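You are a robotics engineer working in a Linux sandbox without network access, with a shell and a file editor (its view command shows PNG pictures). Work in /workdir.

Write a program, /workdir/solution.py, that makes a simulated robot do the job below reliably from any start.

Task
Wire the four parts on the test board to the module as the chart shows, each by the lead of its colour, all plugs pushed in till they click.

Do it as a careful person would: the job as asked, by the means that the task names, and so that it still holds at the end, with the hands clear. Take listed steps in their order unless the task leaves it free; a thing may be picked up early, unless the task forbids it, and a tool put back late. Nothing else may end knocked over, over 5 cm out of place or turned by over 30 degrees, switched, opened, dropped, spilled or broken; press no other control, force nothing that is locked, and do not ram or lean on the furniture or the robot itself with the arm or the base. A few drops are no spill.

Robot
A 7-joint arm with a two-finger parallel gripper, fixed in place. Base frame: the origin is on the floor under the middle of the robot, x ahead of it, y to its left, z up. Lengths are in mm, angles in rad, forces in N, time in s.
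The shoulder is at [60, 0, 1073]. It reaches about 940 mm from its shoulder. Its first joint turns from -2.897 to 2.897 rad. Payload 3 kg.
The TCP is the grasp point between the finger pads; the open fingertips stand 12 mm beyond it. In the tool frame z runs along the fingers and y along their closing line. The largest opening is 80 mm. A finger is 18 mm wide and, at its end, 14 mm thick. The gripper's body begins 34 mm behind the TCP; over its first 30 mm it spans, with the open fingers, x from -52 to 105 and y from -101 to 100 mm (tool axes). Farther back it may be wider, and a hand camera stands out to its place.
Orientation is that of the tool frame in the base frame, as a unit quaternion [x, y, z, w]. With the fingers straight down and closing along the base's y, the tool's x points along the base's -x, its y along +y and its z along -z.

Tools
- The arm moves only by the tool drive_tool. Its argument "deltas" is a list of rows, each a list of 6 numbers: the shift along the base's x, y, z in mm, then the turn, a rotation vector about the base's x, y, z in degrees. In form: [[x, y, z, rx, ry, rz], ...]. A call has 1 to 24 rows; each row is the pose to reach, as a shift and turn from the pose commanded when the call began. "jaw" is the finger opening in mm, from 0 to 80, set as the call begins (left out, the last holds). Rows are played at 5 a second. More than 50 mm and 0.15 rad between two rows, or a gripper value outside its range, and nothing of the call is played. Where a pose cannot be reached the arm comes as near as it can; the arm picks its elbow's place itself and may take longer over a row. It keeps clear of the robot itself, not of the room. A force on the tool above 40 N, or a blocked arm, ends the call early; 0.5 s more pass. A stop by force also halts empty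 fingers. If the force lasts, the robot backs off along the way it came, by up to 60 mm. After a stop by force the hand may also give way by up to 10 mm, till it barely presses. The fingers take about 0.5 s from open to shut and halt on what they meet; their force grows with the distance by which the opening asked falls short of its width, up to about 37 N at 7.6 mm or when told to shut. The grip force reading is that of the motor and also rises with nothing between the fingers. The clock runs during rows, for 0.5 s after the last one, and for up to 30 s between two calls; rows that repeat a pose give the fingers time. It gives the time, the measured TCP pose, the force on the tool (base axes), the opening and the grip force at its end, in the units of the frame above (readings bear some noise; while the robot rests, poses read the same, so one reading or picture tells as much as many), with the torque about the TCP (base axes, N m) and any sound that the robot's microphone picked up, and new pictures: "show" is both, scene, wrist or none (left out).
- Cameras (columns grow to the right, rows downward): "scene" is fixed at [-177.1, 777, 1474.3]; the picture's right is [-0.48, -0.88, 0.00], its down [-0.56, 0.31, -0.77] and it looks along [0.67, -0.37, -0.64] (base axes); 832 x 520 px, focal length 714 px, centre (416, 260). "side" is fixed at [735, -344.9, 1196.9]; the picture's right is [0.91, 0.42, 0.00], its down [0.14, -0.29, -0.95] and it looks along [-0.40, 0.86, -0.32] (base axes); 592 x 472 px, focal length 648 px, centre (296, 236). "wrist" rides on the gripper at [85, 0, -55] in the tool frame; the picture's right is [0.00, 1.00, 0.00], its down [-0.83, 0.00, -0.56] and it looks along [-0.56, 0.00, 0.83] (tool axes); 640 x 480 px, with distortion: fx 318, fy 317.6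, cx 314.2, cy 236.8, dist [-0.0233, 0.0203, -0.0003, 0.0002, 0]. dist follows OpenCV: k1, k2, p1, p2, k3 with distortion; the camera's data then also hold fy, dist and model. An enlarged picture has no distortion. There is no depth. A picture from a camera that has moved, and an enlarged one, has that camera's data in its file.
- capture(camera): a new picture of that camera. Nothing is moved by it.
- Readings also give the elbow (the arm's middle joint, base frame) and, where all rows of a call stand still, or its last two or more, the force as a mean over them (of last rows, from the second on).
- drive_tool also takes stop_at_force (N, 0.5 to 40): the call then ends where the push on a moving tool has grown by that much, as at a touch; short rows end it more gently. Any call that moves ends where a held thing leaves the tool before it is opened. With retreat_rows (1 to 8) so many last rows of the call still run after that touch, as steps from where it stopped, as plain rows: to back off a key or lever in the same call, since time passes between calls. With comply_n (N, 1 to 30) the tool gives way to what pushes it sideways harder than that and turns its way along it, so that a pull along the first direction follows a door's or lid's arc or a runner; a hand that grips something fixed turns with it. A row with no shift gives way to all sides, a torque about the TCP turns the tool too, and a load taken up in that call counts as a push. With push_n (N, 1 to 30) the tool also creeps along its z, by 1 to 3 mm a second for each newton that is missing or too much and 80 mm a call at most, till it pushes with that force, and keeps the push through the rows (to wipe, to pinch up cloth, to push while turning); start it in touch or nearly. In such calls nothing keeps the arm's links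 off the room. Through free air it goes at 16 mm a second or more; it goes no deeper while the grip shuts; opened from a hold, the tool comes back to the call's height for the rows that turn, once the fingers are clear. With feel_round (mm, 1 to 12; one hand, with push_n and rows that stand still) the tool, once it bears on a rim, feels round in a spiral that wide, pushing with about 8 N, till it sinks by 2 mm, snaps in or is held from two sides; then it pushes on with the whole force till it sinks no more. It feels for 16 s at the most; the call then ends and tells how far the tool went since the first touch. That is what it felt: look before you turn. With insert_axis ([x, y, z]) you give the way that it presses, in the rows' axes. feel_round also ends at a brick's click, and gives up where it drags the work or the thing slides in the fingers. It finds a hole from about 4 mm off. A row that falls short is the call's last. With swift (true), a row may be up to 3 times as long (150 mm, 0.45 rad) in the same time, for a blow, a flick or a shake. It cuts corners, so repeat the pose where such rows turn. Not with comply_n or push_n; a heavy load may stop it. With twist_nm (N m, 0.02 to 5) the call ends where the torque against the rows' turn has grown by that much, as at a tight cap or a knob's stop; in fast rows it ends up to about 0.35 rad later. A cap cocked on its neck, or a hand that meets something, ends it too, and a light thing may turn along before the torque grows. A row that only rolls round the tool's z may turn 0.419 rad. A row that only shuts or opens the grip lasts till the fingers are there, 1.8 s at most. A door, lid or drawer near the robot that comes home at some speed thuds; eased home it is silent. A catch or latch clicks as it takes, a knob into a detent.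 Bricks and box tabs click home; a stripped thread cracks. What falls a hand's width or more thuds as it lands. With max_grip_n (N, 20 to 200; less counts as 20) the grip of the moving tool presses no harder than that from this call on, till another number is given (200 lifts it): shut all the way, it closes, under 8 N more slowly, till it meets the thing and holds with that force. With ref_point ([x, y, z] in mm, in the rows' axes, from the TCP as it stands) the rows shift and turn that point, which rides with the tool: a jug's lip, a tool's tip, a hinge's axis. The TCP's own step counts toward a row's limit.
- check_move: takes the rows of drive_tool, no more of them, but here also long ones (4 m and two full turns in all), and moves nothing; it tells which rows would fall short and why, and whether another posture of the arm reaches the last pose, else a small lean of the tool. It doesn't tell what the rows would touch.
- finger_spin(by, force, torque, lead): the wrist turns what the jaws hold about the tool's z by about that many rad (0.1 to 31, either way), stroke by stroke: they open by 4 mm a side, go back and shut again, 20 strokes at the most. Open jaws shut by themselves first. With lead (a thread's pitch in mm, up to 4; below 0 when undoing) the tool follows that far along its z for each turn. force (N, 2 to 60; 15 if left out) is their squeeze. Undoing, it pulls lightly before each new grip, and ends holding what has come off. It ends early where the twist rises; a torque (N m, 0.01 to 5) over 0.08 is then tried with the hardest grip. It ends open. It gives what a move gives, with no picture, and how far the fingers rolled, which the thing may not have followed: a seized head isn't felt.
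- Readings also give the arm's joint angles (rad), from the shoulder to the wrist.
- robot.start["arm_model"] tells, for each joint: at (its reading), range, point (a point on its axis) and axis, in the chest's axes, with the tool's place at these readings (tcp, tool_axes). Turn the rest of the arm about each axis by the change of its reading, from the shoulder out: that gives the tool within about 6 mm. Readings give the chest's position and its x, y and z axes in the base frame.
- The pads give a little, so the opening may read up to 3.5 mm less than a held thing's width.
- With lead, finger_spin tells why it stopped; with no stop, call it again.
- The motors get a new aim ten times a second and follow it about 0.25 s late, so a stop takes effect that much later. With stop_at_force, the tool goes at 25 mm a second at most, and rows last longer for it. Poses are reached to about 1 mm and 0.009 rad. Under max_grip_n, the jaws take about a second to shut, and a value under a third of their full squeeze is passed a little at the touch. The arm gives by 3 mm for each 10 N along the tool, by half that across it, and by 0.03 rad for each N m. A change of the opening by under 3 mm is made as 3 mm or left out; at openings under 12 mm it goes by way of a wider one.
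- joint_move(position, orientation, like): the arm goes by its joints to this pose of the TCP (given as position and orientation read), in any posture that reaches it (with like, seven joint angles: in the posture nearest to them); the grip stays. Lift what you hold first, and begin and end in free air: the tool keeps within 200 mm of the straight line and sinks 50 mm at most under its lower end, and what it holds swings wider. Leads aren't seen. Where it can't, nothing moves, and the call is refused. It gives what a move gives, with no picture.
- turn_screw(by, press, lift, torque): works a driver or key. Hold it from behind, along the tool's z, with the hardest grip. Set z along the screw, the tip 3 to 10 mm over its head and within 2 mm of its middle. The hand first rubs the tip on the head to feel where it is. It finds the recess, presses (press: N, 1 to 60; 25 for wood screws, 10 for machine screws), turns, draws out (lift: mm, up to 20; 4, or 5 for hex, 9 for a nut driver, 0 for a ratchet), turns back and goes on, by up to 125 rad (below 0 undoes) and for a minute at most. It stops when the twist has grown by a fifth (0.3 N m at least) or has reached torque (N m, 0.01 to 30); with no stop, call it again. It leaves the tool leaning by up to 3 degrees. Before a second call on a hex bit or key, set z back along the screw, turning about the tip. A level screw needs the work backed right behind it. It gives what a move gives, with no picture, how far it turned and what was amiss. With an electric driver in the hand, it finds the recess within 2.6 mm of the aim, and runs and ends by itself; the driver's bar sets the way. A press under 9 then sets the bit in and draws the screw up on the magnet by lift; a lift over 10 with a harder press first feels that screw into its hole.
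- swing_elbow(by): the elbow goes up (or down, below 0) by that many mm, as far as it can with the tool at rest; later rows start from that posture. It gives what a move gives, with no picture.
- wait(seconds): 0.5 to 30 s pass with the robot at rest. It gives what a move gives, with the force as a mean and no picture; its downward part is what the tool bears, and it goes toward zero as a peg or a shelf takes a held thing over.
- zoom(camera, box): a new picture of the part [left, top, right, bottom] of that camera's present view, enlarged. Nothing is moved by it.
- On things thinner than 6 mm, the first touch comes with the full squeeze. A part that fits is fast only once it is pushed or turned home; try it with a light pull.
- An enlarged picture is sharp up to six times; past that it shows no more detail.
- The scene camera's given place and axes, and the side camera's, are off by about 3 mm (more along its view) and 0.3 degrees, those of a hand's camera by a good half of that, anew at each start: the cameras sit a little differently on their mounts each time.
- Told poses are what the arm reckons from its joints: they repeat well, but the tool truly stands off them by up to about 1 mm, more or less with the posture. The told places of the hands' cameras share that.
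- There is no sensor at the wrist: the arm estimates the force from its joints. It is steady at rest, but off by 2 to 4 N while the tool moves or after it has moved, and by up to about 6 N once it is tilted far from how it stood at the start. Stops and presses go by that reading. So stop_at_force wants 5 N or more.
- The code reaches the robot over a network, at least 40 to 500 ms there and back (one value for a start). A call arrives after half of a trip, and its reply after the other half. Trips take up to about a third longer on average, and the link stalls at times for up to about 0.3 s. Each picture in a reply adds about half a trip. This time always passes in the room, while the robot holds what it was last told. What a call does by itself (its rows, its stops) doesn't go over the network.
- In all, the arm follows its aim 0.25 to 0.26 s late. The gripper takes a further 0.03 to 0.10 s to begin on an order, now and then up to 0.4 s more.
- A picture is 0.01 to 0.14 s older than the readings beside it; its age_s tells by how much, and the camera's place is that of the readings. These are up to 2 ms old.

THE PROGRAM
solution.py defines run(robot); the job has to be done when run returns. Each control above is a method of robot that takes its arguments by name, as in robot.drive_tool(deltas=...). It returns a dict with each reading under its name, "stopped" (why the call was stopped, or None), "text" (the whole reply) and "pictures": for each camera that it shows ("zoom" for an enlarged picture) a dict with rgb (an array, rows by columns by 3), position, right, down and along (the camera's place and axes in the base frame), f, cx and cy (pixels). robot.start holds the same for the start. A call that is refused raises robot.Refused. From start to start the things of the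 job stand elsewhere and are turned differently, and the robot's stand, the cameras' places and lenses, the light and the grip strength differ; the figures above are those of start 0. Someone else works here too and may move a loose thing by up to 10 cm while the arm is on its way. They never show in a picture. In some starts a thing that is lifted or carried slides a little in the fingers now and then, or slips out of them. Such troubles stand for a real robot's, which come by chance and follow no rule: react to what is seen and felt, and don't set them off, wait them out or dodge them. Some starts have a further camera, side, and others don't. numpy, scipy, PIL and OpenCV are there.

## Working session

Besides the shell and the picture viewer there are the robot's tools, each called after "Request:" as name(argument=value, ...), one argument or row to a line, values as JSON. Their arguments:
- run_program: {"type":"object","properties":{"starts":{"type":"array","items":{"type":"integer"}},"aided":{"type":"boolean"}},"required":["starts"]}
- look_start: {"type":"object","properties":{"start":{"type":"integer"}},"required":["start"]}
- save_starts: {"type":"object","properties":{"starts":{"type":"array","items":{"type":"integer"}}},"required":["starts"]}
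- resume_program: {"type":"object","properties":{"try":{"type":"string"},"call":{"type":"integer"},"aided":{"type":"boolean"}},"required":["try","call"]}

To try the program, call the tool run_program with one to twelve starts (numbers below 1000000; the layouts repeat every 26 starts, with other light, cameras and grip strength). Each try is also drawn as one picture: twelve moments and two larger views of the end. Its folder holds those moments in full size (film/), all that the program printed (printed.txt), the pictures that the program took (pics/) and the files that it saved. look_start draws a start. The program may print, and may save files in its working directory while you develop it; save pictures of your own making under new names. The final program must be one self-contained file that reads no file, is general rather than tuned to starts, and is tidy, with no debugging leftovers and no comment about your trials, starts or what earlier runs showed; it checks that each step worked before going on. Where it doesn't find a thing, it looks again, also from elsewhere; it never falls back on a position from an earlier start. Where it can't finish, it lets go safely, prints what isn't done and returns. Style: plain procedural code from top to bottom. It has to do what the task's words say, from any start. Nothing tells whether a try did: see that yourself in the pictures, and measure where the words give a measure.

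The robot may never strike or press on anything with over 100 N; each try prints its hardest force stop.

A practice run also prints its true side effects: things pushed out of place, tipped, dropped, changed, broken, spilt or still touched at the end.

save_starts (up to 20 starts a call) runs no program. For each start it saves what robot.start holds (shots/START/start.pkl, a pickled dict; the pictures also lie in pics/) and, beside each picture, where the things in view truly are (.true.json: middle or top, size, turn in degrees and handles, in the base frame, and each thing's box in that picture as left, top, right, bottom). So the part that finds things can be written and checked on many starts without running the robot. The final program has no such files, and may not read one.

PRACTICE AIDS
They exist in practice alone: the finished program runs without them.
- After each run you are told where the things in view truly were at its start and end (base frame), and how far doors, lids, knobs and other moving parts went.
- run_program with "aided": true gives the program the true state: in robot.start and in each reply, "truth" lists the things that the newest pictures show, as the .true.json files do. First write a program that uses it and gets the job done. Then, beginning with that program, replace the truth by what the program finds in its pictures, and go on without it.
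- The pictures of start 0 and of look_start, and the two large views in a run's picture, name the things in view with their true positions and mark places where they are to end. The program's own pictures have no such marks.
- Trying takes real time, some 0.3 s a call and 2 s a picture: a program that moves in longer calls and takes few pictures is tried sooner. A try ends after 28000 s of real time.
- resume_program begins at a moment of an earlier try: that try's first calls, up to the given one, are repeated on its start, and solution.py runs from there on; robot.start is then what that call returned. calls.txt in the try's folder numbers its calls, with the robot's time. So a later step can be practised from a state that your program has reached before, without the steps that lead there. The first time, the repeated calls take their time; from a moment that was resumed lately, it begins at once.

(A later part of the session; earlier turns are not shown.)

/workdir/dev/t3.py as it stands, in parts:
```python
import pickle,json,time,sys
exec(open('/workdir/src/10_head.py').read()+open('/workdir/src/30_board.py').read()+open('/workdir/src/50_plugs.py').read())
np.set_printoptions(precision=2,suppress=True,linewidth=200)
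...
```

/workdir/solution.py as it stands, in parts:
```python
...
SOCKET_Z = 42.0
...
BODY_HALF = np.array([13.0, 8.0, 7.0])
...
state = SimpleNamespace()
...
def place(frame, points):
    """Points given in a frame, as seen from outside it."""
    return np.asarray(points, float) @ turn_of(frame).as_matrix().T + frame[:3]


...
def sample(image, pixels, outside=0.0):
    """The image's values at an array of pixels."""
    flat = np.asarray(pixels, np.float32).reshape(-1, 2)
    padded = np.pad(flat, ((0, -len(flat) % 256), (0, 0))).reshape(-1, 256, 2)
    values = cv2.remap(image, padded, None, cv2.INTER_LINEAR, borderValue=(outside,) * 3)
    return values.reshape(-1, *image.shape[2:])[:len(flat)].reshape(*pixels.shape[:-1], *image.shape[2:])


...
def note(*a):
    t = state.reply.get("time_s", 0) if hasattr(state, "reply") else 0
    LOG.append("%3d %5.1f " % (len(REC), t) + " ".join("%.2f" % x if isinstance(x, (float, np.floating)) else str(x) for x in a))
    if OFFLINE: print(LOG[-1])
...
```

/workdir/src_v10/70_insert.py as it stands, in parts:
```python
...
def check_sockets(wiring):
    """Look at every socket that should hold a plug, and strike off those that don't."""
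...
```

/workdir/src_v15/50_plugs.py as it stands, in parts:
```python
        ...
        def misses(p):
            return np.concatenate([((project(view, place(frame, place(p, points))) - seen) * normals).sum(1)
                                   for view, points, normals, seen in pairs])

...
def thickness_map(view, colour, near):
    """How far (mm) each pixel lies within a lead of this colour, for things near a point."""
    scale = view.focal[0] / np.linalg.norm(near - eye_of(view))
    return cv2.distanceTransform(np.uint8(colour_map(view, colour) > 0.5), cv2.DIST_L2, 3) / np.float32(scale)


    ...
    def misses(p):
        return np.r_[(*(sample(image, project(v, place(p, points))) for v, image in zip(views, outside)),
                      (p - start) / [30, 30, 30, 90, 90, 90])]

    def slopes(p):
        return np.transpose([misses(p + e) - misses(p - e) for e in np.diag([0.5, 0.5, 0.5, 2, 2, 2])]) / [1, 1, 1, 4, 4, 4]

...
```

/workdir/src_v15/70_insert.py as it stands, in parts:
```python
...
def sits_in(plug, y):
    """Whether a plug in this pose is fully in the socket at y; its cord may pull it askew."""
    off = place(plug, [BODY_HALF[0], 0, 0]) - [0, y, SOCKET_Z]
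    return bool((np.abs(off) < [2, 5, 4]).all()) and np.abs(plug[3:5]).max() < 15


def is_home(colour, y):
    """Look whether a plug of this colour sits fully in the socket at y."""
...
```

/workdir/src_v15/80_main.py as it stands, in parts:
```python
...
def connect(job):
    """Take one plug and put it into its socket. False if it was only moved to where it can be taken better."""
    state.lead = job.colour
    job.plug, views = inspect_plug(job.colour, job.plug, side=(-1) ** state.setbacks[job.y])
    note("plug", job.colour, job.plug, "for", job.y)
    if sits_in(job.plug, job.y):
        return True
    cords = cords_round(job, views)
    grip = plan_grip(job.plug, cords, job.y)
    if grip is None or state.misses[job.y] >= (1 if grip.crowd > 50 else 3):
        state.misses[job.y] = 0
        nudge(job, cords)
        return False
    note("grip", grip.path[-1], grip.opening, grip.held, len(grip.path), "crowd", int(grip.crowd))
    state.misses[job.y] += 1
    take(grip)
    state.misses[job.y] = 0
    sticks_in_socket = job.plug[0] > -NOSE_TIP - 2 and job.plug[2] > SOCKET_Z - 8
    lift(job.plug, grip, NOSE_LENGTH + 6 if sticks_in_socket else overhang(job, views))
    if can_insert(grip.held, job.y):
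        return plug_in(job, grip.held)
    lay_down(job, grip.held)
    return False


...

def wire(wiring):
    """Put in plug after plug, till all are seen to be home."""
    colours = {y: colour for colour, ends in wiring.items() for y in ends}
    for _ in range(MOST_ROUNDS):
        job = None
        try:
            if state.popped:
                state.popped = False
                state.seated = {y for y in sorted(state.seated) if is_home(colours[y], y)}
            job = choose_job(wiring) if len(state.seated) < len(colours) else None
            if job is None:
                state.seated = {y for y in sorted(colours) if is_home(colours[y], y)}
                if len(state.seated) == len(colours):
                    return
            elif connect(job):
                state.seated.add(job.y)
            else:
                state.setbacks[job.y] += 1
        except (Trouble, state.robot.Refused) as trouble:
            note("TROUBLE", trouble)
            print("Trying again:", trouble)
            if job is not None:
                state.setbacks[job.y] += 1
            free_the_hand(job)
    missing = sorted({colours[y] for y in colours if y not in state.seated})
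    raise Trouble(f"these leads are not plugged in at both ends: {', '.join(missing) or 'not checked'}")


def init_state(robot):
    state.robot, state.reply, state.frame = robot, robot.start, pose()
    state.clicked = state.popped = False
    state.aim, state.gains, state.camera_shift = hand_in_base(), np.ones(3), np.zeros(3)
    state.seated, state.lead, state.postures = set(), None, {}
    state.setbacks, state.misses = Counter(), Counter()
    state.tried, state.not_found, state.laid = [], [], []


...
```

```bash
cd /workdir && cat src/30_board* src/40_chart*
```

```text
# ---------------------------------------------------------------- the board

# Poses of the hand from which it sees the table before the board, and the chart behind it.
LOOKOUTS = [pose(-120, 0, 300, pitch=20), pose(-90, 200, 260, pitch=15), pose(-90, -200, 260, pitch=15),
            pose(-220, 0, 300, pitch=20), pose(-70, 0, 200, pitch=15)]
CHART_SPOTS = [pose(-120, 0, 380, pitch=-30), pose(-80, 80, 330, pitch=-38), pose(-80, -80, 330, pitch=-38),
               pose(-180, 0, 420, pitch=-30)]


def board_match(view, frames):
    """How well the board fits the picture in each level frame: wood, dark module, pale parts."""
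    parts = np.array(PART_Y)
    groups = [
        np.vstack([grid([-36, -6], np.linspace(-290, 290, 16), [BOARD_TOP]),
                   grid([-21], [-205, -100, -60, -20, 20, 60, 100, 205], [BOARD_TOP])]),
        np.vstack([grid([-56], np.linspace(-290, 290, 12), [0]), grid([-30, 10], [-320, 320], [0]),
                   grid([-22], np.r_[parts - 15, parts + 15], [BOARD_TOP])]),
        np.vstack([grid([0], [-78, -42, 0, 42, 78], [25, 55]), grid([25], [-78, -42, 0, 42, 78], [69])]),
        np.vstack([grid([12], parts, [58]), grid([-22], parts, [BOARD_TOP])])]
    if "wood" not in view.maps:
        logs = np.log(cv2.GaussianBlur(view.image, (0, 0), 1.2) + 6)
        r, g, b = np.moveaxis(logs, -1, 0)
        view.maps["wood"] = np.clip(np.min([(r - b) / 0.5, (r - g) / 0.15, (g - b) / 0.25], 0), 0, 1)
        view.maps["log"] = logs.mean(2)
    wood, plain, dark, pale = (project(view, place_level(frames, g)) for g in groups)
    woody = [sample(view.maps["wood"], p).mean(1) for p in (wood, plain, dark)]
    light = [sample(view.maps["log"], p, float(view.maps["log"].mean())).mean(1) for p in (dark, pale)]
    return np.clip(woody[0] - woody[1] - woody[2] / 2, 0, 1) * np.clip(light[1] - light[0], 0, 1.2)


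def refine_board(view, frame):
    for step in (8.0, 4.0, 2.0):
        span = np.arange(-3, 4) * step
        frames = frame + grid(span, span, [0], span / 5)
        scores = board_match(view, frames)
        frame = frames[np.argmax(scores)]
    return frame, scores.max()


def search_board(view):
    """The best place for the board within reach, with its sockets towards the robot."""
    spots = grid(np.arange(-600, 950, 14), np.arange(-950, 950, 14), [BENCH_HEIGHT])
    reach = np.hypot(spots[:, 0], spots[:, 1])
    spots = spots[(reach > 350) & (reach < 1000) & in_picture(view, project(view, spots))]
    if not len(spots):
        return None, 0.0
    bearing = np.degrees(np.arctan2(spots[:, 1], spots[:, 0]))
    best, best_score = None, -1.0
    for skew in range(-48, 49, 3):
        frames = np.c_[spots, bearing + skew]
        scores = board_match(view, frames)
        if scores.max() > best_score:
            best, best_score = frames[np.argmax(scores)], scores.max()
    return refine_board(view, best)


def socket_map(view, y, reach):
    """For shifts (y, z) of a socket, the contrast at the weakest side of its dark opening."""
    step = 0.2
    half_y, half_z = (round(h / step) for h in SOCKET_HALF)
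    n = round(reach / step)
    ys, zs = (np.arange(-n - h - 4, n + h + 5) * step for h in (half_y, half_z))
    face = np.log(sample(brightness(view), project(view, plane_points(0, y + ys, SOCKET_Z + zs))) + 8)
    upright, level = cv2.blur(face, (2 * half_z - 5, 2)), cv2.blur(face, (2, 2 * half_y - 5))

    def shifted(image, dy, dz):
        return image[half_y + 4 + dy:, half_z + 4 + dz:][:2 * n + 1, :2 * n + 1]

    sides = [shifted(upright, s * (half_y + 1), 0) - shifted(upright, s * (half_y - 4), 0) for s in (1, -1)]
    sides += [shifted(level, 0, s * (half_z + 1)) - shifted(level, 0, s * (half_z - 4)) for s in (1, -1)]
    return np.min(sides, 0), np.arange(-n, n + 1) * step


def socket_middle(view, y, z):
    """The middle of a socket's opening on the plane x = 0, from its four edges."""
    across = np.arange(-0.9, 0.91, 0.05)
    middle = np.array([0.0, y, z])
    for axis, other in ((1, 2), (2, 1)):
        edges = []
        for side in (1, -1):
            points = np.tile(middle, (len(across), 15, 1))
            points[..., axis] += side * (SOCKET_HALF[axis - 1] + across[:, None])
            points[..., other] += np.linspace(-0.7, 0.7, 15) * SOCKET_HALF[other - 1]
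            profile = sample(brightness(view), project(view, points)).mean(1)
            slope = np.convolve(np.gradient(profile), np.hanning(7), "same")
            edges.append(across[0] + 0.05 * peak_at(slope))
        middle[axis] += (edges[0] - edges[1]) / 2
    return middle


def see_sockets(view, ys, reach):
    """Where the picture shows these sockets, on the plane x = 0. None if one is missing."""
    maps = [socket_map(view, y, reach) for y in ys]
    shifts = maps[0][1]
    together = sum(cv2.dilate(np.clip(m, 0, 0.5), disc(41)) + 0.1 * m for m, _ in maps)
    i, j = np.unravel_index(np.argmax(together), together.shape)
    near = np.hypot(*np.meshgrid(shifts - shifts[i], shifts - shifts[j], indexing="ij")) < 8
    found = []
    for y, (contrast, _) in zip(ys, maps):
        i, j = np.unravel_index(np.argmax(np.where(near, contrast, -1)), contrast.shape)
        if contrast[i, j] < 0.08:
            return None
        found.append(socket_middle(view, y + shifts[i], SOCKET_Z + shifts[j]))
    return found


def fit_board(sightings):
    """The level frame that puts the sockets where they were seen, and the worst miss."""
    def misses(change):
        frame = pose(*change)
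        out = [change / 300]
        for view, y, pixel in sightings:
            point = place(frame, [0, y, SOCKET_Z])
            out.append((project(view, point) - pixel) * np.linalg.norm(point - eye_of(view)) / view.focal)
        return np.concatenate(out)

    fit = least_squares(misses, np.zeros(4))
    return compose(state.frame, pose(*fit.x)), np.abs(fit.fun).max()


def board_pictures():
    """Pictures that may show the board: the fixed cameras', then the hand camera's from all round."""
    for name, picture in state.robot.start["pictures"].items():
        if name != "wrist":
            yield make_view(picture)
    for bearing in (45, 0, 90, -45):
        state.frame = pose(yaw=bearing)
        move(pose(420, 0, BENCH_HEIGHT + 420), jaw=80.0)
        state.frame = pose()
        yield look()


def measure_sockets():
    """Look closely at all sockets and set the board's frame by them; False if they don't fit."""
    sightings = []
    for (x, z), ys in itertools.product(((-15, 0), (0, 25), (-25, 10)), (PORT_Y, PART_Y[:2], PART_Y[2:])):
        if any(y in ys for _, y, _ in sightings):
            continue
        travel(pose(x, np.mean(ys), TRAVEL_HEIGHT + z), jaw=80.0)
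        view = look([-10, np.mean(ys), 35], 400)
        seen = see_sockets(view, ys, 28)
        if seen is not None:
            new = [(view, y, project(view, point)) for y, point in zip(ys, seen)]
            frame, miss = fit_board(sightings + new)
            note("sockets", frame, miss)
            if miss < 1.5:
                sightings += new
                state.frame = frame if len(sightings) > 2 else state.frame
    return len(sightings) >= 6


def find_board():
    """Find the board, and on the way tune the hand camera's place and colours."""
    first = hand_view(state.robot.start["pictures"]["wrist"])
    views = [first] if gap() > 79 else []
    for picture in board_pictures():
        state.frame = pose()
        frame, score = search_board(picture)
        note("board", frame, score)
        if score < 0.3:
            continue
        state.frame, state.gains = pose(*frame), np.ones(3)
        for spot in (CHART_SPOTS[0], LOOKOUTS[0]):
            travel(spot, jaw=80.0)
            views.append(look())
        calibrate_camera(views, gap())
        change, score = refine_board(views[-1], np.zeros(4))
        state.frame = compose(state.frame, pose(*change * (score > 0.1)))
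        table = grid(range(-250, -60, 10), range(-250, 250, 10), [0])
        grey = np.median(sample(views[-1].image, project(views[-1], table)), 0)
        state.gains = grey.mean() / grey
        if measure_sockets():
            return
    raise Trouble("the test board was not found")
# ---------------------------------------------------------------- the chart

def bars_in(view, colour):
    """The ends, left and right, of the longest straight strokes of a colour."""
    own = cv2.morphologyEx(np.uint8(colour_map(view, colour) > 0.4), cv2.MORPH_CLOSE, np.ones((1, 9)))
    _, labels, stats, _ = cv2.connectedComponentsWithStats(own)
    left = project(view, [200, 10, 100]) - project(view, [200, 0, 100])
    bars = []
    for k in 1 + np.flatnonzero(stats[1:, cv2.CC_STAT_WIDTH] > 40):
        pixels = np.argwhere(labels == k)[:, ::-1]
        middle = pixels.mean(0)
        axes = np.linalg.eigh(np.cov(pixels.T))[1].T
        across, along = axes @ (pixels - middle).T
        if np.ptp(across) < 0.2 * np.ptp(along):
            ends = middle + np.outer([along.min() - 0.5, along.max() + 0.5], axes[1])
            bars.append(ends[np.argsort(-ends @ left)])
    return sorted(bars, key=lambda ends: -np.linalg.norm(ends[1] - ends[0]))[:3]


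def chart_rows(view):
    """The colours from the top row down, and the map from (way along a bar, row) to pixels."""
    layout = grid(range(4), [0, 1])[:, ::-1].copy()
    down = project(view, [200, 0, 90]) - project(view, [200, 0, 100])
    for bars in itertools.product(*(bars_in(view, colour) for colour in COLOURS)):
        order = np.argsort([ends.mean(0) @ down for ends in bars])
        ends = np.vstack([bars[i] for i in order])
        mapping = cv2.findHomography(layout, ends)[0]
        if mapping is not None and np.abs(cv2.perspectiveTransform(layout[None], mapping)[0] - ends).max() < 3:
            return [COLOURS[i] for i in order], mapping
    return None, None


def likeness(writing, patch):
    """How well a piece of writing is found in a larger patch, at about its size."""
    return max(cv2.matchTemplate(patch, cv2.resize(writing, None, fx=fx, fy=fy), cv2.TM_CCOEFF_NORMED).max()
               for fx, fy in grid(np.arange(0.8, 1.21, 0.025), np.arange(0.8, 1.21, 0.1)))


def pair_up(writings, patches):
    """For each writing, the patch that shows the same. None if that is not clear."""
    scores = np.array([[likeness(writing, patch) for patch in patches] for writing in writings])
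    partners, ranked = scores.argmax(1), np.sort(scores, 1)
    note("likeness", np.round(ranked[:, -1] * 100), np.round(ranked[:, -2] * 100), partners)
    clear = len(set(partners)) == len(writings) and (ranked[:, -1] > np.maximum(ranked[:, -2] + 0.06, 0.6)).all()
    return partners if clear else None


def chart_wiring(chart, board):
    """For each colour the y of its two sockets, by matching the chart's letters and words to the board's."""
    colours, mapping = chart_rows(chart)
    if colours is None:
        return None

    def on_chart(row, start, end, size):
        patch = grid(row + np.linspace(-0.27, 0.27, size[0]), np.linspace(start, end, size[1]))[:, ::-1]
        return sample(brightness(chart), cv2.perspectiveTransform(patch.reshape(*size, 2).copy(), mapping))

    def on_board(x, y, z, half_width):
        points = plane_points(x - np.arange(-17, 17, 0.5), y - np.arange(-half_width, half_width, 0.5), z)
        return sample(brightness(board), project(board, points))

    ports = pair_up([on_chart(row, -0.21, -0.03, (30, 34)) for row in range(4)],
                    [on_board(17, y, MODULE_TOP, 20) for y in PORT_Y])
    parts = pair_up([on_chart(row, 1.05, 1.57, (30, 112)) for row in range(4)],
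                    [on_board(-21, y, BOARD_TOP, 42) for y in PART_Y])
    if ports is None or parts is None:
        return None
    return {colour: (PORT_Y[i], PART_Y[j]) for colour, i, j in zip(colours, ports, parts)}


def read_chart():
    for spot in CHART_SPOTS:
        travel(spot, jaw=80.0)
        chart = look()
        travel(LOOKOUTS[0])
        wiring = chart_wiring(chart, look())
        if wiring:
            return wiring
    raise Trouble("the chart could not be read")
```

```bash
cd /workdir && cat src/50_plugs*
```

```text
# ---------------------------------------------------------------- seeing plugs

def body_corners():
    signs = grid([-1, 1], [-1, 1], [-1, 1])
    rounding = unit(grid([0, 1], [0, 1], [0, 1])[1:])
    return (signs[:, None] * (BODY_HALF + 1.2 * (rounding - 1))).reshape(-1, 3)


def ring(x, radius):
    angles = np.arange(8) * np.pi / 4
    return np.c_[np.full(8, x), radius * np.cos(angles), radius * np.sin(angles)]


BODY = body_corners()
NOSE = np.vstack([grid([13, NOSE_TIP - 2], [-5.5, 5.5], [-3.2, 3.2]), grid([NOSE_TIP], [-4.7, 4.7], [-2.4, 2.4])])
SLEEVE = np.vstack([ring(-13, 5.0), ring(-22, 3.8), ring(-32, 3.8)])


def hull_of(pixels):
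    return cv2.convexHull(pixels.astype(np.float32), returnPoints=False).ravel()


def covered(pixels, cover):
    """Which of the pixels lie within the convex outline of the pixels in cover."""
    corners = cover[hull_of(cover)]
    edges = np.roll(corners, -1, 0) - corners
    offsets = pixels[:, None] - corners
    return (edges[:, 0] * offsets[..., 1] - edges[:, 1] * offsets[..., 0] >= 0).all(1)


def outline(view, plug, shape):
    """Points along the outline of a convex piece of a plug, and their outward normals in the picture."""
    pixels = project(view, place(plug, shape))
    hull = hull_of(pixels)
    points, normals = [np.zeros((0, 3))], [np.zeros((0, 2))]
    for i, j in zip(hull, np.roll(hull, -1)):
        count = int(np.linalg.norm(shape[j] - shape[i]) / 0.8)
        if count >= 4:
            points.append(np.linspace(shape[i], shape[j], count + 2)[1:-1])
            normals.append(np.tile(unit(pixels[j] - pixels[i])[::-1] * [1, -1], (count, 1)))
    return np.vstack(points), np.vstack(normals)


def plug_edges(view, colour, plug, reach, hidden=None):
    """Pair a plug's expected outline with the edges that the picture shows within reach (mm) of it."""
    scale = view.focal[0] / np.linalg.norm(plug[:3] - eye_of(view))
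    body, nose, sleeve = (project(view, place(plug, s)) for s in (BODY, NOSE, SLEEVE))
    steps = np.arange(-round(2 * reach * scale) - 6, round(2 * reach * scale) + 7) / 2
    pieces = []
    for shape in (BODY, NOSE):
        points, normals = outline(view, plug, shape)
        pixels = project(view, place(plug, points))
        keep = in_picture(view, pixels, 6)
        if hidden is not None:
            keep &= ~hidden(points)
        if shape is BODY:
            keep &= ~covered(pixels, sleeve)
            if unplace(plug, eye_of(view))[0] > NOSE_TIP:
                keep &= ~covered(pixels, nose)
        else:
            keep &= ~covered(pixels, body) & (points[:, 0] > BODY_HALF[0] + 1)
        points, normals, pixels = points[keep], normals[keep], pixels[keep]
        if not len(points):
            continue
        along = np.array([-0.3, 0, 0.3])[:, None, None, None] * scale * (normals[:, None, ::-1] * [1, -1])
        scan = pixels[:, None] + steps[:, None] * normals[:, None] + along
        rgb = sample(view.image, scan).mean(0)
        own = sample(colour_map(view, colour), scan).mean(0)
        if shape is BODY:
            signal = colour_strength(rgb, colour)
            edge = np.roll(own, 5, 1) - np.roll(own, -5, 1) > 0.5
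        else:
            signal = rgb.mean(-1)
            inner, outer = np.roll(signal, 4, 1), np.roll(signal, -4, 1)
            edge = (inner > 1.05 * outer + 1) & (np.roll(own, 4, 1) < 0.3)
        slope = -cv2.Sobel(signal, cv2.CV_32F, 1, 0, ksize=1)
        slope = cv2.GaussianBlur(slope, (7, 1), 1.2)
        edge &= (slope >= np.roll(slope, 1, 1)) & (slope > np.roll(slope, -1, 1)) & (slope > 0)
        edge[:, :5] = edge[:, -5:] = False
        merit = np.where(edge, slope / (1 + (steps / (reach * scale)) ** 2), 0)
        offsets = np.array([steps[k - 1] + peak_at(s[k - 1:k + 2]) / 2 if k else np.nan
                            for s, k in zip(slope, merit.argmax(1))])
        pieces.append((points, normals / scale, pixels + offsets[:, None] * normals))
    return pieces


def fit_plug(views, colour, start, expected, slack, frame=None, hidden=None):
    """Fit a plug's pose to its outline in the views, and give the share that agrees, as a mean over four sides.

    The pose is sought in frame, from start on. It is drawn towards the expected one, less so the larger the slack.
    """
    frame = pose() if frame is None else frame
    found = start.copy()
    for reach in (4.0, 3.0, 2.0, 1.5, 1.1, 0.8):
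        pairs = [(view, *piece) for view in views
                 for piece in plug_edges(view, colour, compose(frame, found), reach, hidden)]
        if not pairs:
            return found, 0.0

        def misses(p):
            return np.concatenate([((project(view, place(frame, place(p, points))) - seen) * normals).sum(1)
                                   for view, points, normals, seen in pairs])

        for _ in range(3):
            miss = misses(found)
            seen = np.isfinite(miss)
            slopes = np.array([misses(found + 0.01 * e) - miss for e in np.eye(6)]).T[seen] / 0.01
            weighted = slopes.T / (1 + (miss[seen] / (0.2 * reach)) ** 2) ** 2 / (0.4 * reach) ** 2
            found -= np.linalg.solve(weighted @ slopes + np.diag(slack ** -2.0),
                                     weighted @ miss[seen] + (found - expected) / slack ** 2)
    agrees = np.abs(np.nan_to_num(misses(found), nan=9)) < 0.3 * len(views)
    facing = np.concatenate([np.round(np.arctan2(*normals.T) / (np.pi / 2)) % 4 for _, _, normals, _ in pairs])
    return found, float(np.mean([agrees[facing == side].sum() / max((facing == side).sum(), 3) for side in range(4)]))


def rest_height(points):
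    """The height of what a plug would lie on at these points: the board or the table."""
    on_board = (points[..., 0] > BOARD_FRONT) & (np.abs(points[..., 1]) < BOARD_HALF)
    return np.where(on_board, BOARD_TOP, 0.0)


def along_sight(view, point, z):
    """The point at height z that the view shows at the same pixel."""
    eye = eye_of(view)
    return eye + (point - eye) * (z - eye[2]) / (point[2] - eye[2])


def plug_blobs(view, colour, area):
    """Patches of a lead's colour that are too thick for its cord, as points at a lying plug's height."""
    xs, ys = np.arange(*area[:2], 1.0), np.arange(*area[2:], 1.0)
    pixels = project(view, plane_points(xs, ys, BODY_HALF[2]))
    own = np.uint8(sample(colour_map(view, colour), pixels) > 0.5)
    others = np.uint8(sample(any_lead(view, but=colour), pixels) > 0.3)
    own |= cv2.morphologyEx(own, cv2.MORPH_CLOSE, disc(9)) & cv2.dilate(others, disc(3))
    _, _, stats, middles = cv2.connectedComponentsWithStats(cv2.morphologyEx(own, cv2.MORPH_OPEN, disc(11)))
    points = []
    for size, (y, x) in zip(stats[1:, cv2.CC_STAT_AREA], middles[1:]):
        if 110 < size < 2500:
            # A large patch may be two plugs that touch.
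            spread = grid([-8, 8], [-8, 8], [0]) if size > 800 else np.zeros((1, 3))
            points += list([xs[0] + x, ys[0] + y, BODY_HALF[2]] + spread)
    return points


def rough_plug(view, colour, point):
    """The level pose near a point that looks most like a plug, and how much so (0 to 1)."""
    span = np.arange(-12, 13, 2.0)
    frames = np.r_[point, 0] + grid(span, span, [0], np.arange(-180, 180, 7.5))
    own, others = colour_map(view, colour), any_lead(view, but=colour)

    def share(image, *points):
        return sample(image, project(view, place_level(frames, grid(*points)))).mean(1)

    body = share(np.maximum(own, 0.7 * others), [-9, -3, 3, 9], [-5.5, 0, 5.5], [-3, 3])
    sleeve = share(np.maximum(own, 0.5 * others), [-15, -18, -21, -24], [0], [0])
    beside = (share(own, [-8, 0, 8], [-14, 14], [0]) + share(own, [-20], [-10, 10], [0])) / 2
    nose = share(own, [18, 21], [-3, 3], [2])
    pale = share(brightness(view), [17, 20], [-2, 2], [3]) / (share(brightness(view), [17, 26], [-13, 13], [0]) + 1)
    scores = 0.5 * body + 0.3 * sleeve - 0.3 * beside - 0.3 * nose + 0.2 * np.clip((pale - 1) / 0.35, 0, 1)
    return pose(*frames[np.argmax(scores)]), float(scores.max())


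def seated_pose(y, short=0.0):
    """The pose of a plug in the socket at y, or so many mm short of it."""
    return pose(-BODY_HALF[0] - short, y, SOCKET_Z)


def loose_plugs(view, colour):
    """The rough poses of the plugs of a colour that the view shows outside the sockets."""
    taken = [along_sight(view, seated_pose(y)[:3], BODY_HALF[2]) for y in state.seated]
    found = []
    for point in plug_blobs(view, colour, (-360, 130, -420, 420)):
        on_fixture = point[0] > 18 and abs(point[1]) < BOARD_HALF + 20
        if not on_fixture and all(np.linalg.norm(point - other) > 18 for other in taken):
            found.append(rough_plug(view, colour, along_sight(view, point, BODY_HALF[2] + rest_height(point))))
    note("loose", colour, [(p[:4], round(score, 2)) for p, score in found])
    plugs = []
    for plug, score in sorted(found, key=lambda f: -f[1]):
        if score > 0.62 and all(np.linalg.norm(plug[:2] - other[:2]) > 13 for other in plugs):
            plugs.append(plug)
    return plugs


def thickness_map(view, colour, near):
    """How far (mm) each pixel lies within a lead of this colour, for things near a point."""
    scale = view.focal[0] / np.linalg.norm(near - eye_of(view))
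    return cv2.distanceTransform(np.uint8(colour_map(view, colour) > 0.5), cv2.DIST_L2, 3) / np.float32(scale)


def within_colour(views, colour, start):
    """The pose near start in which a plug's body and sleeve lie within its colour in all views."""
    points = np.vstack([grid([-1, 1], [-1, 1], [-1, 1]) * (BODY_HALF - 0.6), ring(-22, 2.5)[::2]])
    outside = [cv2.distanceTransform(np.uint8(colour_map(v, colour) < 0.5), cv2.DIST_L2, 3)
               * np.float32(np.linalg.norm(start[:3] - eye_of(v)) / v.focal[0]) for v in views]

    def misses(p):
        return np.r_[(*(sample(image, project(v, place(p, points))) for v, image in zip(views, outside)),
                      (p - start) / [30, 30, 30, 90, 90, 90])]

    def slopes(p):
        return np.transpose([misses(p + e) - misses(p - e) for e in np.diag([0.5, 0.5, 0.5, 2, 2, 2])]) / [1, 1, 1, 4, 4, 4]

    return least_squares(misses, start, slopes, loss="soft_l1", max_nfev=15).x


def fit_near(views, colour, point):
    """The pose of the plug that the first of two close views shows at a point. None if none fits."""
    top, rear = views
    ray = np.array([along_sight(top, point, z) for z in np.arange(BODY_HALF[2], 85, 1.5)])
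    inside = sample(thickness_map(rear, colour, point), project(rear, ray))
    rough, _ = rough_plug(top, colour, ray[np.argmax(np.minimum(inside, 8) - 0.03 * ray[:, 2])])
    best, best_share = None, 0.58
    for yaw, pitch, roll in itertools.product((0, 180), (0, 35, -35), (0, 90, 45, -45)):
        start = within_colour(views, colour, rough + pose(yaw=yaw, pitch=pitch, roll=roll))
        plug, share = fit_plug(views, colour, start, start, np.array([10, 10, 8, 30, 20, 20.0]))
        note("  fit", start, "->", plug, share)
        if share > best_share + 0.1 * (yaw != 0):
            best = pose(*plug[:3], wrap(plug[3], WRIST_MIDDLE), plug[4], (plug[5] + 90) % 180 - 90)
            best_share = share + 0.06
        if share > 0.85:
            break
    return best


def close_fit(views, colour, guess):
    """The pose of the plug nearest to a guess, from two close views. None if none is seen."""
    x, y = guess[:2]
    aim = along_sight(views[0], guess[:3], BODY_HALF[2])
    blobs = plug_blobs(views[0], colour, (x - 55, x + 55, y - 55, y + 55))
    for point in sorted(blobs, key=lambda point: np.linalg.norm(point - aim))[:4]:
        plug = fit_near(views, colour, point)
        if plug is not None:
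            return plug
    return None


def inspect_plug(colour, guess, side):
    """Look at a plug from two near places. Gives its pose and the views."""
    views = []
    for offset in (pose(55, 55 * side, 100), pose(-3, 0, 60)):
        spot = compose(pose(*guess[:3], np.clip(wrap(guess[3], WRIST_MIDDLE), -115, 195)), offset)
        spot[3] = wrap(spot[3], WRIST_MIDDLE)
        while clearance(spot, 60) < 15:
            spot[2] += 5
        travel(spot, jaw=60.0)
        views.append(look(guess[:3], 300))
    plug = close_fit(views, colour, guess)
    if plug is None:
        state.not_found.append(guess)
        raise Trouble(f"the {colour} plug is not where it was seen")
    return plug, views


def plug_in_hand(view, colour, expected):
    """The held plug's pose in the hand's frame, or None if it can't be made out."""
    here = in_board(view.hand)
    best, best_share = None, 0.65
    for roll, x, z, pitch in itertools.product((0, 14, -14), (0, 5, -5), (0, -4), (0, -13, -26, 13, -39)):
        start = expected + pose(x=x, z=z, pitch=pitch, roll=roll)

        def behind_pads(points):
            return (np.abs(points[:, 1]) > 6) & (np.abs(place(start, points)[:, 0] - 3) < 12)

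        held, share = fit_plug([view], colour, start, expected, np.array([3, 0.7, 4, 2, 20, 10.0]), here, behind_pads)
        note("  held", start, "->", held, share)
        if share > best_share:
            best, best_share = held, share + 0.02
        if share > 0.88:
            break
    return best
```

```bash
cd /workdir && cat src/60_grip*
```

```text
# ---------------------------------------------------------------- gripping

# What the hand must keep clear of: x from, x to, y from, y to, top. A fingertip may graze the table.
FIXTURES = [(-2000, 2000, -2000, 2000, -0.5), (BOARD_FRONT, 88, -BOARD_HALF, BOARD_HALF, BOARD_TOP),
            (0, 73, -89, 89, MODULE_TOP), (40, 73, -89, 89, 80), (125, 400, -450, 450, 270),
            *(box for y in PART_Y for box in ((0, 25, y - 15, y + 15, 58), (25, 88, y - 25, y + 25, 70),
                                              (30, 60, y - 13, y + 13, 81)))]
HAND_BODY = np.vstack([grid(np.linspace(-32, 32, 5), np.linspace(-101, 101, 35), [34]),
                       grid([42, 52], [-20, -7, 7, 20], [34]), grid(np.linspace(-120, -60, 7), [-22, 0, 22], [42])])
FINGER = np.array([(x, y, z) for x in np.linspace(-9, 9, 5)  # y from the pad's face outward
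                   for y, z in ((0, -12), (7, -12), (14, -12), (14, -3), (14, 6), (20, 14), (26, 22))])
PLUG_SIDE = grid(np.arange(-12.5, 13), [0], np.arange(-6.5, 7))  # a point for each square millimetre


def clearance(p, opening):
    """How far the hand in this pose stays from the table and the board; the body counts 2 mm less."""
    fingers = np.vstack([(FINGER + [0, opening / 2, 0]) * [1, side, 1] for side in (1, -1)])
    boxes = np.array(FIXTURES + [(-35, 0, y - 8, y + 8, SOCKET_Z + 7) for y in state.seated], float).T

    def distance(points):
        x, y, z = place(p, points).T[..., None]
        return np.max([boxes[0] - x, x - boxes[1], boxes[2] - y, y - boxes[3], z - boxes[4]], 0).min()

    return min(distance(fingers), distance(HAND_BODY) - 2)


def hand_for(plug, held):
    """The hand's pose that brings a held plug to a pose."""
    p = compose(plug, relative(held, pose()))
    p[3] = wrap(p[3], WRIST_MIDDLE)
    return p


def can_insert(held, y, margin=0.4):
    return np.abs(held[[3, 5]]).max() < 45 and clearance(hand_for(seated_pose(y), held), 18) > margin


def cords_round(job, views):
    """Points near the job's plug at which both close views show the core of a cord or of another plug."""
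    plug = job.plug
    span = np.arange(-54, 55, 1.5)
    points = grid(plug[0] + span, plug[1] + span, np.arange(2, plug[2] + 22, 1.5))
    x, y, _ = unplace(plug, points).T
    points = points[((np.abs(y) > BODY_HALF[1] + 1) | (x > NOSE_TIP + 2)) & (points[:, 2] > rest_height(points))]
    filled = np.zeros(len(points), bool)
    for name in COLOURS:
        shown, possible = [], []
        for view in views:
            pixels = project(view, points)
            on_plug = np.any([covered(pixels, project(view, place(plug, s))) for s in (1.08 * BODY, SLEEVE)], 0)
            behind = on_plug & (points[:, 2] < plug[2] + BODY_HALF[2])
            shown.append((sample(thickness_map(view, name, plug[:3]), pixels) > 1.0) & ~(on_plug & (name == job.colour)))
            possible.append(shown[-1] | behind)
        filled |= np.all(possible, 0) & np.any(shown, 0)
    from_above = sample(cv2.dilate(any_lead(job.overview), disc(5)), project(job.overview, points), outside=1.0)
    nose = grid(np.arange(BODY_HALF[0], NOSE_TIP, 1.5), np.arange(-4.5, 5, 1.5), np.arange(-3, 4, 1.5))
    return np.vstack([points[filled & (from_above > 0.5)], *(place(other, nose) for other in job.neighbours)])


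def overhang(job, views):
    """How far the job's plug has to be drawn back to get from under the cords of other leads."""
    above = grid(np.arange(-15, NOSE_TIP + 4, 1.5), np.arange(-7.5, 8, 1.5), np.arange(8, 45, 1.5))
    points = place(pose(*job.plug[:4]), above)
    filled = np.all([sample(any_lead(view, but=job.colour), project(view, points)) > 0.5
                     for view in (*views, job.overview)], 0)
    return NOSE_TIP + 12 - above[filled, 0].min() if filled.sum() > 50 else 0.0


def pinches(plug, along, yaw, pitch, roll, quarter):
    """Plain grips of one kind, from the deepest up. With a quarter turn they take the plug by top and bottom."""
    upright = compose(plug, pose(roll=quarter))
    opening = 2 * BODY_HALF[2 if quarter else 1] + 5.5 + 0.03 * abs(roll)
    slanted = compose(upright, pose(along, 0, 0, yaw, pitch, roll))
    slanted[3] = wrap(slanted[3], WRIST_MIDDLE)
    highest = min(14.5, 16.5 - 0.14 * abs(roll))
    if clearance(compose(slanted, pose(z=highest)), opening) < 0.5:
        return
    for rise in np.arange(8, highest + 0.1, 0.5):
        grip = compose(slanted, pose(z=rise))
        squared = compose(pose(along, 0, 0, yaw, pitch), pose(z=rise))
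        x, _, z = unplace(squared, PLUG_SIDE).T
        area = ((np.abs(x) < 9) * np.clip(z + FINGER_TIP + 0.5, 0, 1)).sum()
        if area > 45 and clearance(grip, opening) >= 0.5:
            held = relative(compose(pose(roll=quarter), squared), pose())
            yield SimpleNamespace(path=[grip], opening=opening, held=held, cost=1600 / area)


def rolling_grips(plug):
    """Grips for a plug on its side: a fingertip presses on its top and rolls it over between the jaws."""
    floor = rest_height(plug)
    if abs(plug[5]) < 60 or plug[2] > floor + 13:
        return
    for yaw, side, along in itertools.product((0, 180), (1, -1), (-3, 1)):
        foot = compose(pose(*plug[:2], floor, plug[3]), pose(along, yaw=yaw))
        foot[3] = wrap(foot[3], WRIST_MIDDLE)
        edge = compose(foot, pose(y=side * BODY_HALF[2]))
        path = []
        for angle, press in ((0, -3.0), *((angle, 4.0) for angle in np.linspace(0, 55, 9))):
            touch = place(compose(edge, pose(roll=-side * angle)), [0, -side * 6.5, 2 * BODY_HALF[1]]) - [0, 0, press]
            p = compose(pose(*touch, foot[3], 0, side * 19), pose(0, -side * 10, FINGER_TIP))
            path.append(p + pose(z=np.clip(-clearance(p, 20), 0, 2)))
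        if min(clearance(p, 20) for p in path) > -0.1:
            yield SimpleNamespace(path=path, opening=20.0, held=relative(pose(along, 0, 10, yaw), pose()), cost=9)


def ways_to_grip(plug):
    """Families of grips with their awkwardness, the easiest first."""
    ways = [(1.0, rolling_grips(plug))]
    rolls = [0] + [side * roll for roll in (5, 8, 10, 12, 14, 16, 18, 21, 27) for side in (1, -1)]
    for kind in itertools.product((-3, 0, 3, -6, -9, -12, 7, 11), (0, 180), (-10, -5, 0, -20, 15, -30, 30, -45),
                                  rolls, (0, -np.copysign(90, plug[5]))):
        ways.append((np.abs(np.add(kind, [3, 0, 10, 0, 0])) @ [0.4, 0.06, 0.3, 0.2, 0.06], pinches(plug, *kind)))
    return sorted(ways, key=lambda way: way[0])


def in_the_way(cords, path, opening):
    """How many points of other leads lie where the fingers would be; those close by count in part."""
    x, y, z = np.moveaxis([unplace(p, cords) for p in path], -1, 0)
    depth = np.min([9 - np.abs(x), opening / 2 + 14 - np.abs(y), z + FINGER_TIP], 0).max(0)
    return (np.clip(0.7 + depth / 4, 0, 1) ** 2).sum()


def tried_before(p):
    """How often a pose of the hand like this one has failed."""
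    return sum(np.exp(-np.sum((p - other) ** 2) / 100) for other in state.tried)


def plan_grip(plug, cords, y):
    """The best grip on a plug for the socket at y. None if there is none."""
    best, lowest, in_reach = None, np.inf, {}
    for awkwardness, grips in ways_to_grip(plug):
        if awkwardness + 7.5 > lowest:
            break
        for grip in grips:
            first, last = grip.path[0], grip.path[-1]
            crowd = in_the_way(cords, grip.path, grip.opening)
            cost = awkwardness + grip.cost + 6 * np.log1p(crowd / 4) + 8 * tried_before(first)
            cost += 12 * (not can_insert(grip.held, y, 2))
            if cost < lowest and all(clearance(compose(first, pose(z=z)), grip.opening) > 0 for z in (8, 18, 28)):
                turn = tuple(np.round(first[3:] / 15))
                if turn not in in_reach:
                    in_reach[turn] = reachable(compose(first, pose(z=30)), last)
                if in_reach[turn]:
                    best, lowest, grip.crowd = grip, cost, crowd
                    note("    plan", cost, first, grip.held, len(grip.path), crowd)
    return best


def clutter(job, spot):
    """The share of the table round a spot that leads took up in the overview, the job's plug aside."""
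    pixels = project(job.overview, place(spot, grid(range(-24, 25, 2), range(-36, 37, 2), [0])))
    own = covered(pixels, project(job.overview, place(job.plug, np.vstack([1.3 * BODY, SLEEVE]))))
    return np.mean(sample(any_lead(job.overview), pixels, outside=0.2) * ~own)


def bad_place(job, spot):
    """How bad a level spot on the table is for gripping the job's plug there."""
    off_limits = max(spot[0] + 70, -290 - spot[0], abs(spot[1]) - 320, 0)
    cramped = clearance(pose(*spot[:2], 15, spot[3]), 22) < 1
    stretch = 0 if job.mate is None else np.linalg.norm(place(spot, [-40, 0, 0]) - place(job.mate, [-40, 0, 0]))
    repeats = sum(np.linalg.norm(spot[:2] - other[:2]) < 25 for other in state.laid)
    return 200 * clutter(job, spot) + max(stretch - 200, 0) / 4 + 8 * repeats + 15 * cramped + 5 * off_limits


def nudge(job, cords):
    """Push a plug with the shut fingers to where it has more room."""
    plug = job.plug
    level = pose(*plug[:2], rest_height(plug) + BODY_HALF[2], plug[3])
    shape = place(plug, grid(np.linspace(-BODY_HALF[0], NOSE_TIP, 8), [-6, 0, 6], [0]))
    tips = grid(range(-10, 11), range(-15, 16), [2 - FINGER_TIP])
    options = []
    for heading, way in itertools.product(range(0, 360, 30), (25, 45)):
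        lane = level + pose(z=FINGER_TIP + 1.5 - BODY_HALF[2], yaw=heading)
        shift = (compose(lane, pose(way)) - lane) * [1, 1, 0, 0, 0, 0]
        swept = [np.abs(unplace(level + part * shift, cords) - [4, 0, 7]) < [18, 8, 10] for part in (0.2, 0.4, 0.7, 1)]
        goal = bad_place(job, level + shift) + np.all(swept, -1).any(0).sum() / 8
        x, y, _ = unplace(lane, shape).T
        for aside, yaw, pitch in itertools.product((0, 8, -8, 14, -14), range(0, 360, 90), (0, -18)):
            deep, wide = (14, 9) if yaw % 180 else (9, 14)
            if np.abs(y - aside).min() > wide - 4:
                continue
            start = compose(lane, pose(x[np.abs(y - aside) < wide + 3].min() - deep - 6, aside, -pitch / 8, yaw, pitch))
            start[3] = wrap(start[3], WRIST_MIDDLE)
            end = start + shift * (way + 5) / way
            if abs(start[3] - WRIST_MIDDLE) < 150 and min(clearance(start, 0), clearance(end, 0)) > 1:
                beneath = sample(any_lead(job.overview), project(job.overview, place(start, tips))).sum()
                cost = goal + beneath + in_the_way(cords, [start], 0) + 30 * tried_before(start)
                cost += in_the_way(cords, np.linspace(start, end, 4), 0) / 30 + (abs(aside) + abs(pitch)) / 4
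                options.append((cost, start, end, level + shift))
    for cost, start, end, spot in sorted(options, key=lambda option: option[0])[:12]:
        if reachable(start + pose(z=40), start, end):
            note("EV nudge", cost, start, end)
            state.tried.append(start)
            state.laid.append(spot)
            move(lifted(start, hand()[2]), start + pose(z=25), jaw=0.0)
            if feel_to(start) < 5:
                feel_to(end + hand() - start)
            move(hand() + pose(z=40))
            return
    raise Trouble(f"there is no way to get at the {job.colour} plug")


def holding(held):
    """Whether the opening is that of a plug held this way."""
    return -1.7 < gap() - 2 * BODY_HALF[1 if abs(held[5]) < 45 else 2] < 0.4


def let_go():
    """Open the fingers a little and draw them out."""
    set_jaw(max(gap(), 2 * BODY_HALF[1]) + 9)
    drive(compose(hand(), pose(z=40)), step=20)


def take(grip):
    """Close the fingers on a plug."""
    first = grip.path[0]
    state.tried.append(first)
    move(compose(first, pose(z=28)), jaw=float(grip.opening))
    if feel_to(first) > 2.8 or len(grip.path) > 1 and not drive(*grip.path[1:], step=4):
        move(compose(first, pose(z=40)))
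        raise Trouble("the fingers did not get down to the plug")
    set_jaw(0)
    if not holding(grip.held):
        let_go()
        raise Trouble("the fingers did not close on the plug's sides")
    state.tried.pop()


def carry(held, *targets):
    if not drive(*targets, step=25) or not holding(held):
        raise Trouble("the plug was lost or held back on the way")


def lift(plug, grip, back):
    """Lift a plug that has been taken, after drawing it back by so many mm where there is room."""
    here = grip.path[-1]
    drawn = here + pose(*place(pose(yaw=plug[3]), [-back, 0, 0.06 * back]))
    if back and clearance(drawn, 2 * BODY_HALF[1]) > 0:
        note("EV back", back)
        here = drawn
        carry(grip.held, here)
    up = compose(here, pose(z=30))
    carry(grip.held, up, pose(*lifted(up + pose(z=15), CARRY_HEIGHT + rest_height(up))[:4]))


def lay_down(job, held):
    """Put the held plug on a clear spot nearby, to be taken anew."""
    now = compose(hand(), held)
    heading = np.clip(wrap(now[3], 0.0 if abs(held[3]) > 90 else WRIST_MIDDLE), -90, 90)
    spots = [pose(x, now[1] + y, BODY_HALF[2], heading + yaw)
             for x, y, yaw in grid(range(-260, -70, 20), range(-100, 101, 20), (0, 20, -20))]

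    def cost(spot):
        beyond_wrist = abs(wrap(spot[3] - held[3] - WRIST_MIDDLE)) > 150
        return bad_place(job, spot) + np.linalg.norm((spot - now)[[0, 1, 3]]) / 10 + 1000 * beyond_wrist

    spot = min(spots, key=cost)
    state.laid.append(spot)
    lowest = min(place(held, np.vstack([BODY, NOSE]))[:, 2].min(), -FINGER_TIP)
    spot = pose(*spot[:2], 1 - lowest, wrap(spot[3] - held[3], WRIST_MIDDLE))
    note("lay down at", spot)
    if drive(lifted(hand(), CARRY_HEIGHT), lifted(spot, CARRY_HEIGHT), spot + pose(z=15), step=25):
        feel_to(spot)
    let_go()
```

```bash
cd /workdir && python3 - <<'E'
import re
def sub(f,a,b):
    s=open(f).read(); assert s.count(a)==1,(f,a,s.count(a)); open(f,'w').write(s.replace(a,b))
sub('src/70_insert.py','''    off = place(plug, [BODY_HALF[0], 0, 0]) - [0, y, SOCKET_Z]
    return bool((np.abs(off) < [2, 5, 4]).all()) and np.abs(plug[3:5]).max() < 15
''','''    depth, aside, above = place(plug, [BODY_HALF[0], 0, 0]) - [0, y, SOCKET_Z]
    return -1.2 < depth < 2.5 and abs(aside) < 5 and abs(above) < 4 and np.abs(plug[3:5]).max() < 15
''')
sub('src/80_main.py','''    if sits_in(job.plug, job.y):
        return True
    cords''','''    if sits_in(job.plug, job.y):
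        state.checked.add(job.y)
        return True
    state.checked.clear()
    cords''')
sub('src/80_main.py','''def wire(wiring):
''','''def check_sockets(colours, sockets):
    """Those of the sockets whose plug has been seen to be home since anything was last handled."""
    state.checked |= {y for y in sorted(sockets) if y not in state.checked and is_home(colours[y], y)}
    return state.checked.intersection(sockets)


def wire(wiring):
''')
sub('src/80_main.py','''                state.seated = {y for y in sorted(state.seated) if is_home(colours[y], y)}
''','''                state.seated = check_sockets(colours, state.seated)
''')
sub('src/80_main.py','''                state.seated = {y for y in sorted(colours) if is_home(colours[y], y)}
''','''                state.seated = check_sockets(colours, colours)
''')
sub('src/80_main.py','''    state.seated, state.lead, state.postures = set(), None, {}
''','''    state.seated, state.checked, state.lead, state.postures = set(), set(), None, {}
''')
sub('src/50_plugs.py','(0, -13, -26, 13, -39)','(0, -13, -26, 13, -39, 26)')
sub('src/60_grip.py','''    for cost, start, end, spot in sorted(options''','''    for _, start, end, spot in sorted(options''')
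sub('src/60_grip.py','''note("EV nudge", cost, start, end)''','''note("EV nudge", _, start, end)''')
sub('src/50_plugs.py','''    def slopes(p):
        return np.transpose([misses(p + e) - misses(p - e) for e in np.diag([0.5, 0.5, 0.5, 2, 2, 2])]) / [1, 1, 1, 4, 4, 4]
''','''    def slopes(p):
        steps = np.diag([0.5, 0.5, 0.5, 2, 2, 2])
        return np.transpose([(misses(p + step) - misses(p - step)) / (2 * step.sum()) for step in steps])
''')
sub('src/60_grip.py','''            shown.append((sample(thickness_map(view, name, plug[:3]), pixels) > 1.0) & ~(on_plug & (name == job.colour)))
''','''            in_core = sample(thickness_map(view, name, plug[:3]), pixels) > 1.0
            shown.append(in_core & ~(on_plug & (name == job.colour)))
''')
E
python3 dev/build.py final && awk 'length>120{print FILENAME": "FNR": "length}' solution.py; python3 -m pyflakes solution.py 2>&1 | head; python3 dev/build.py
```

```text
1362 lines
python3.13: No module named pyflakes
1412 lines
```

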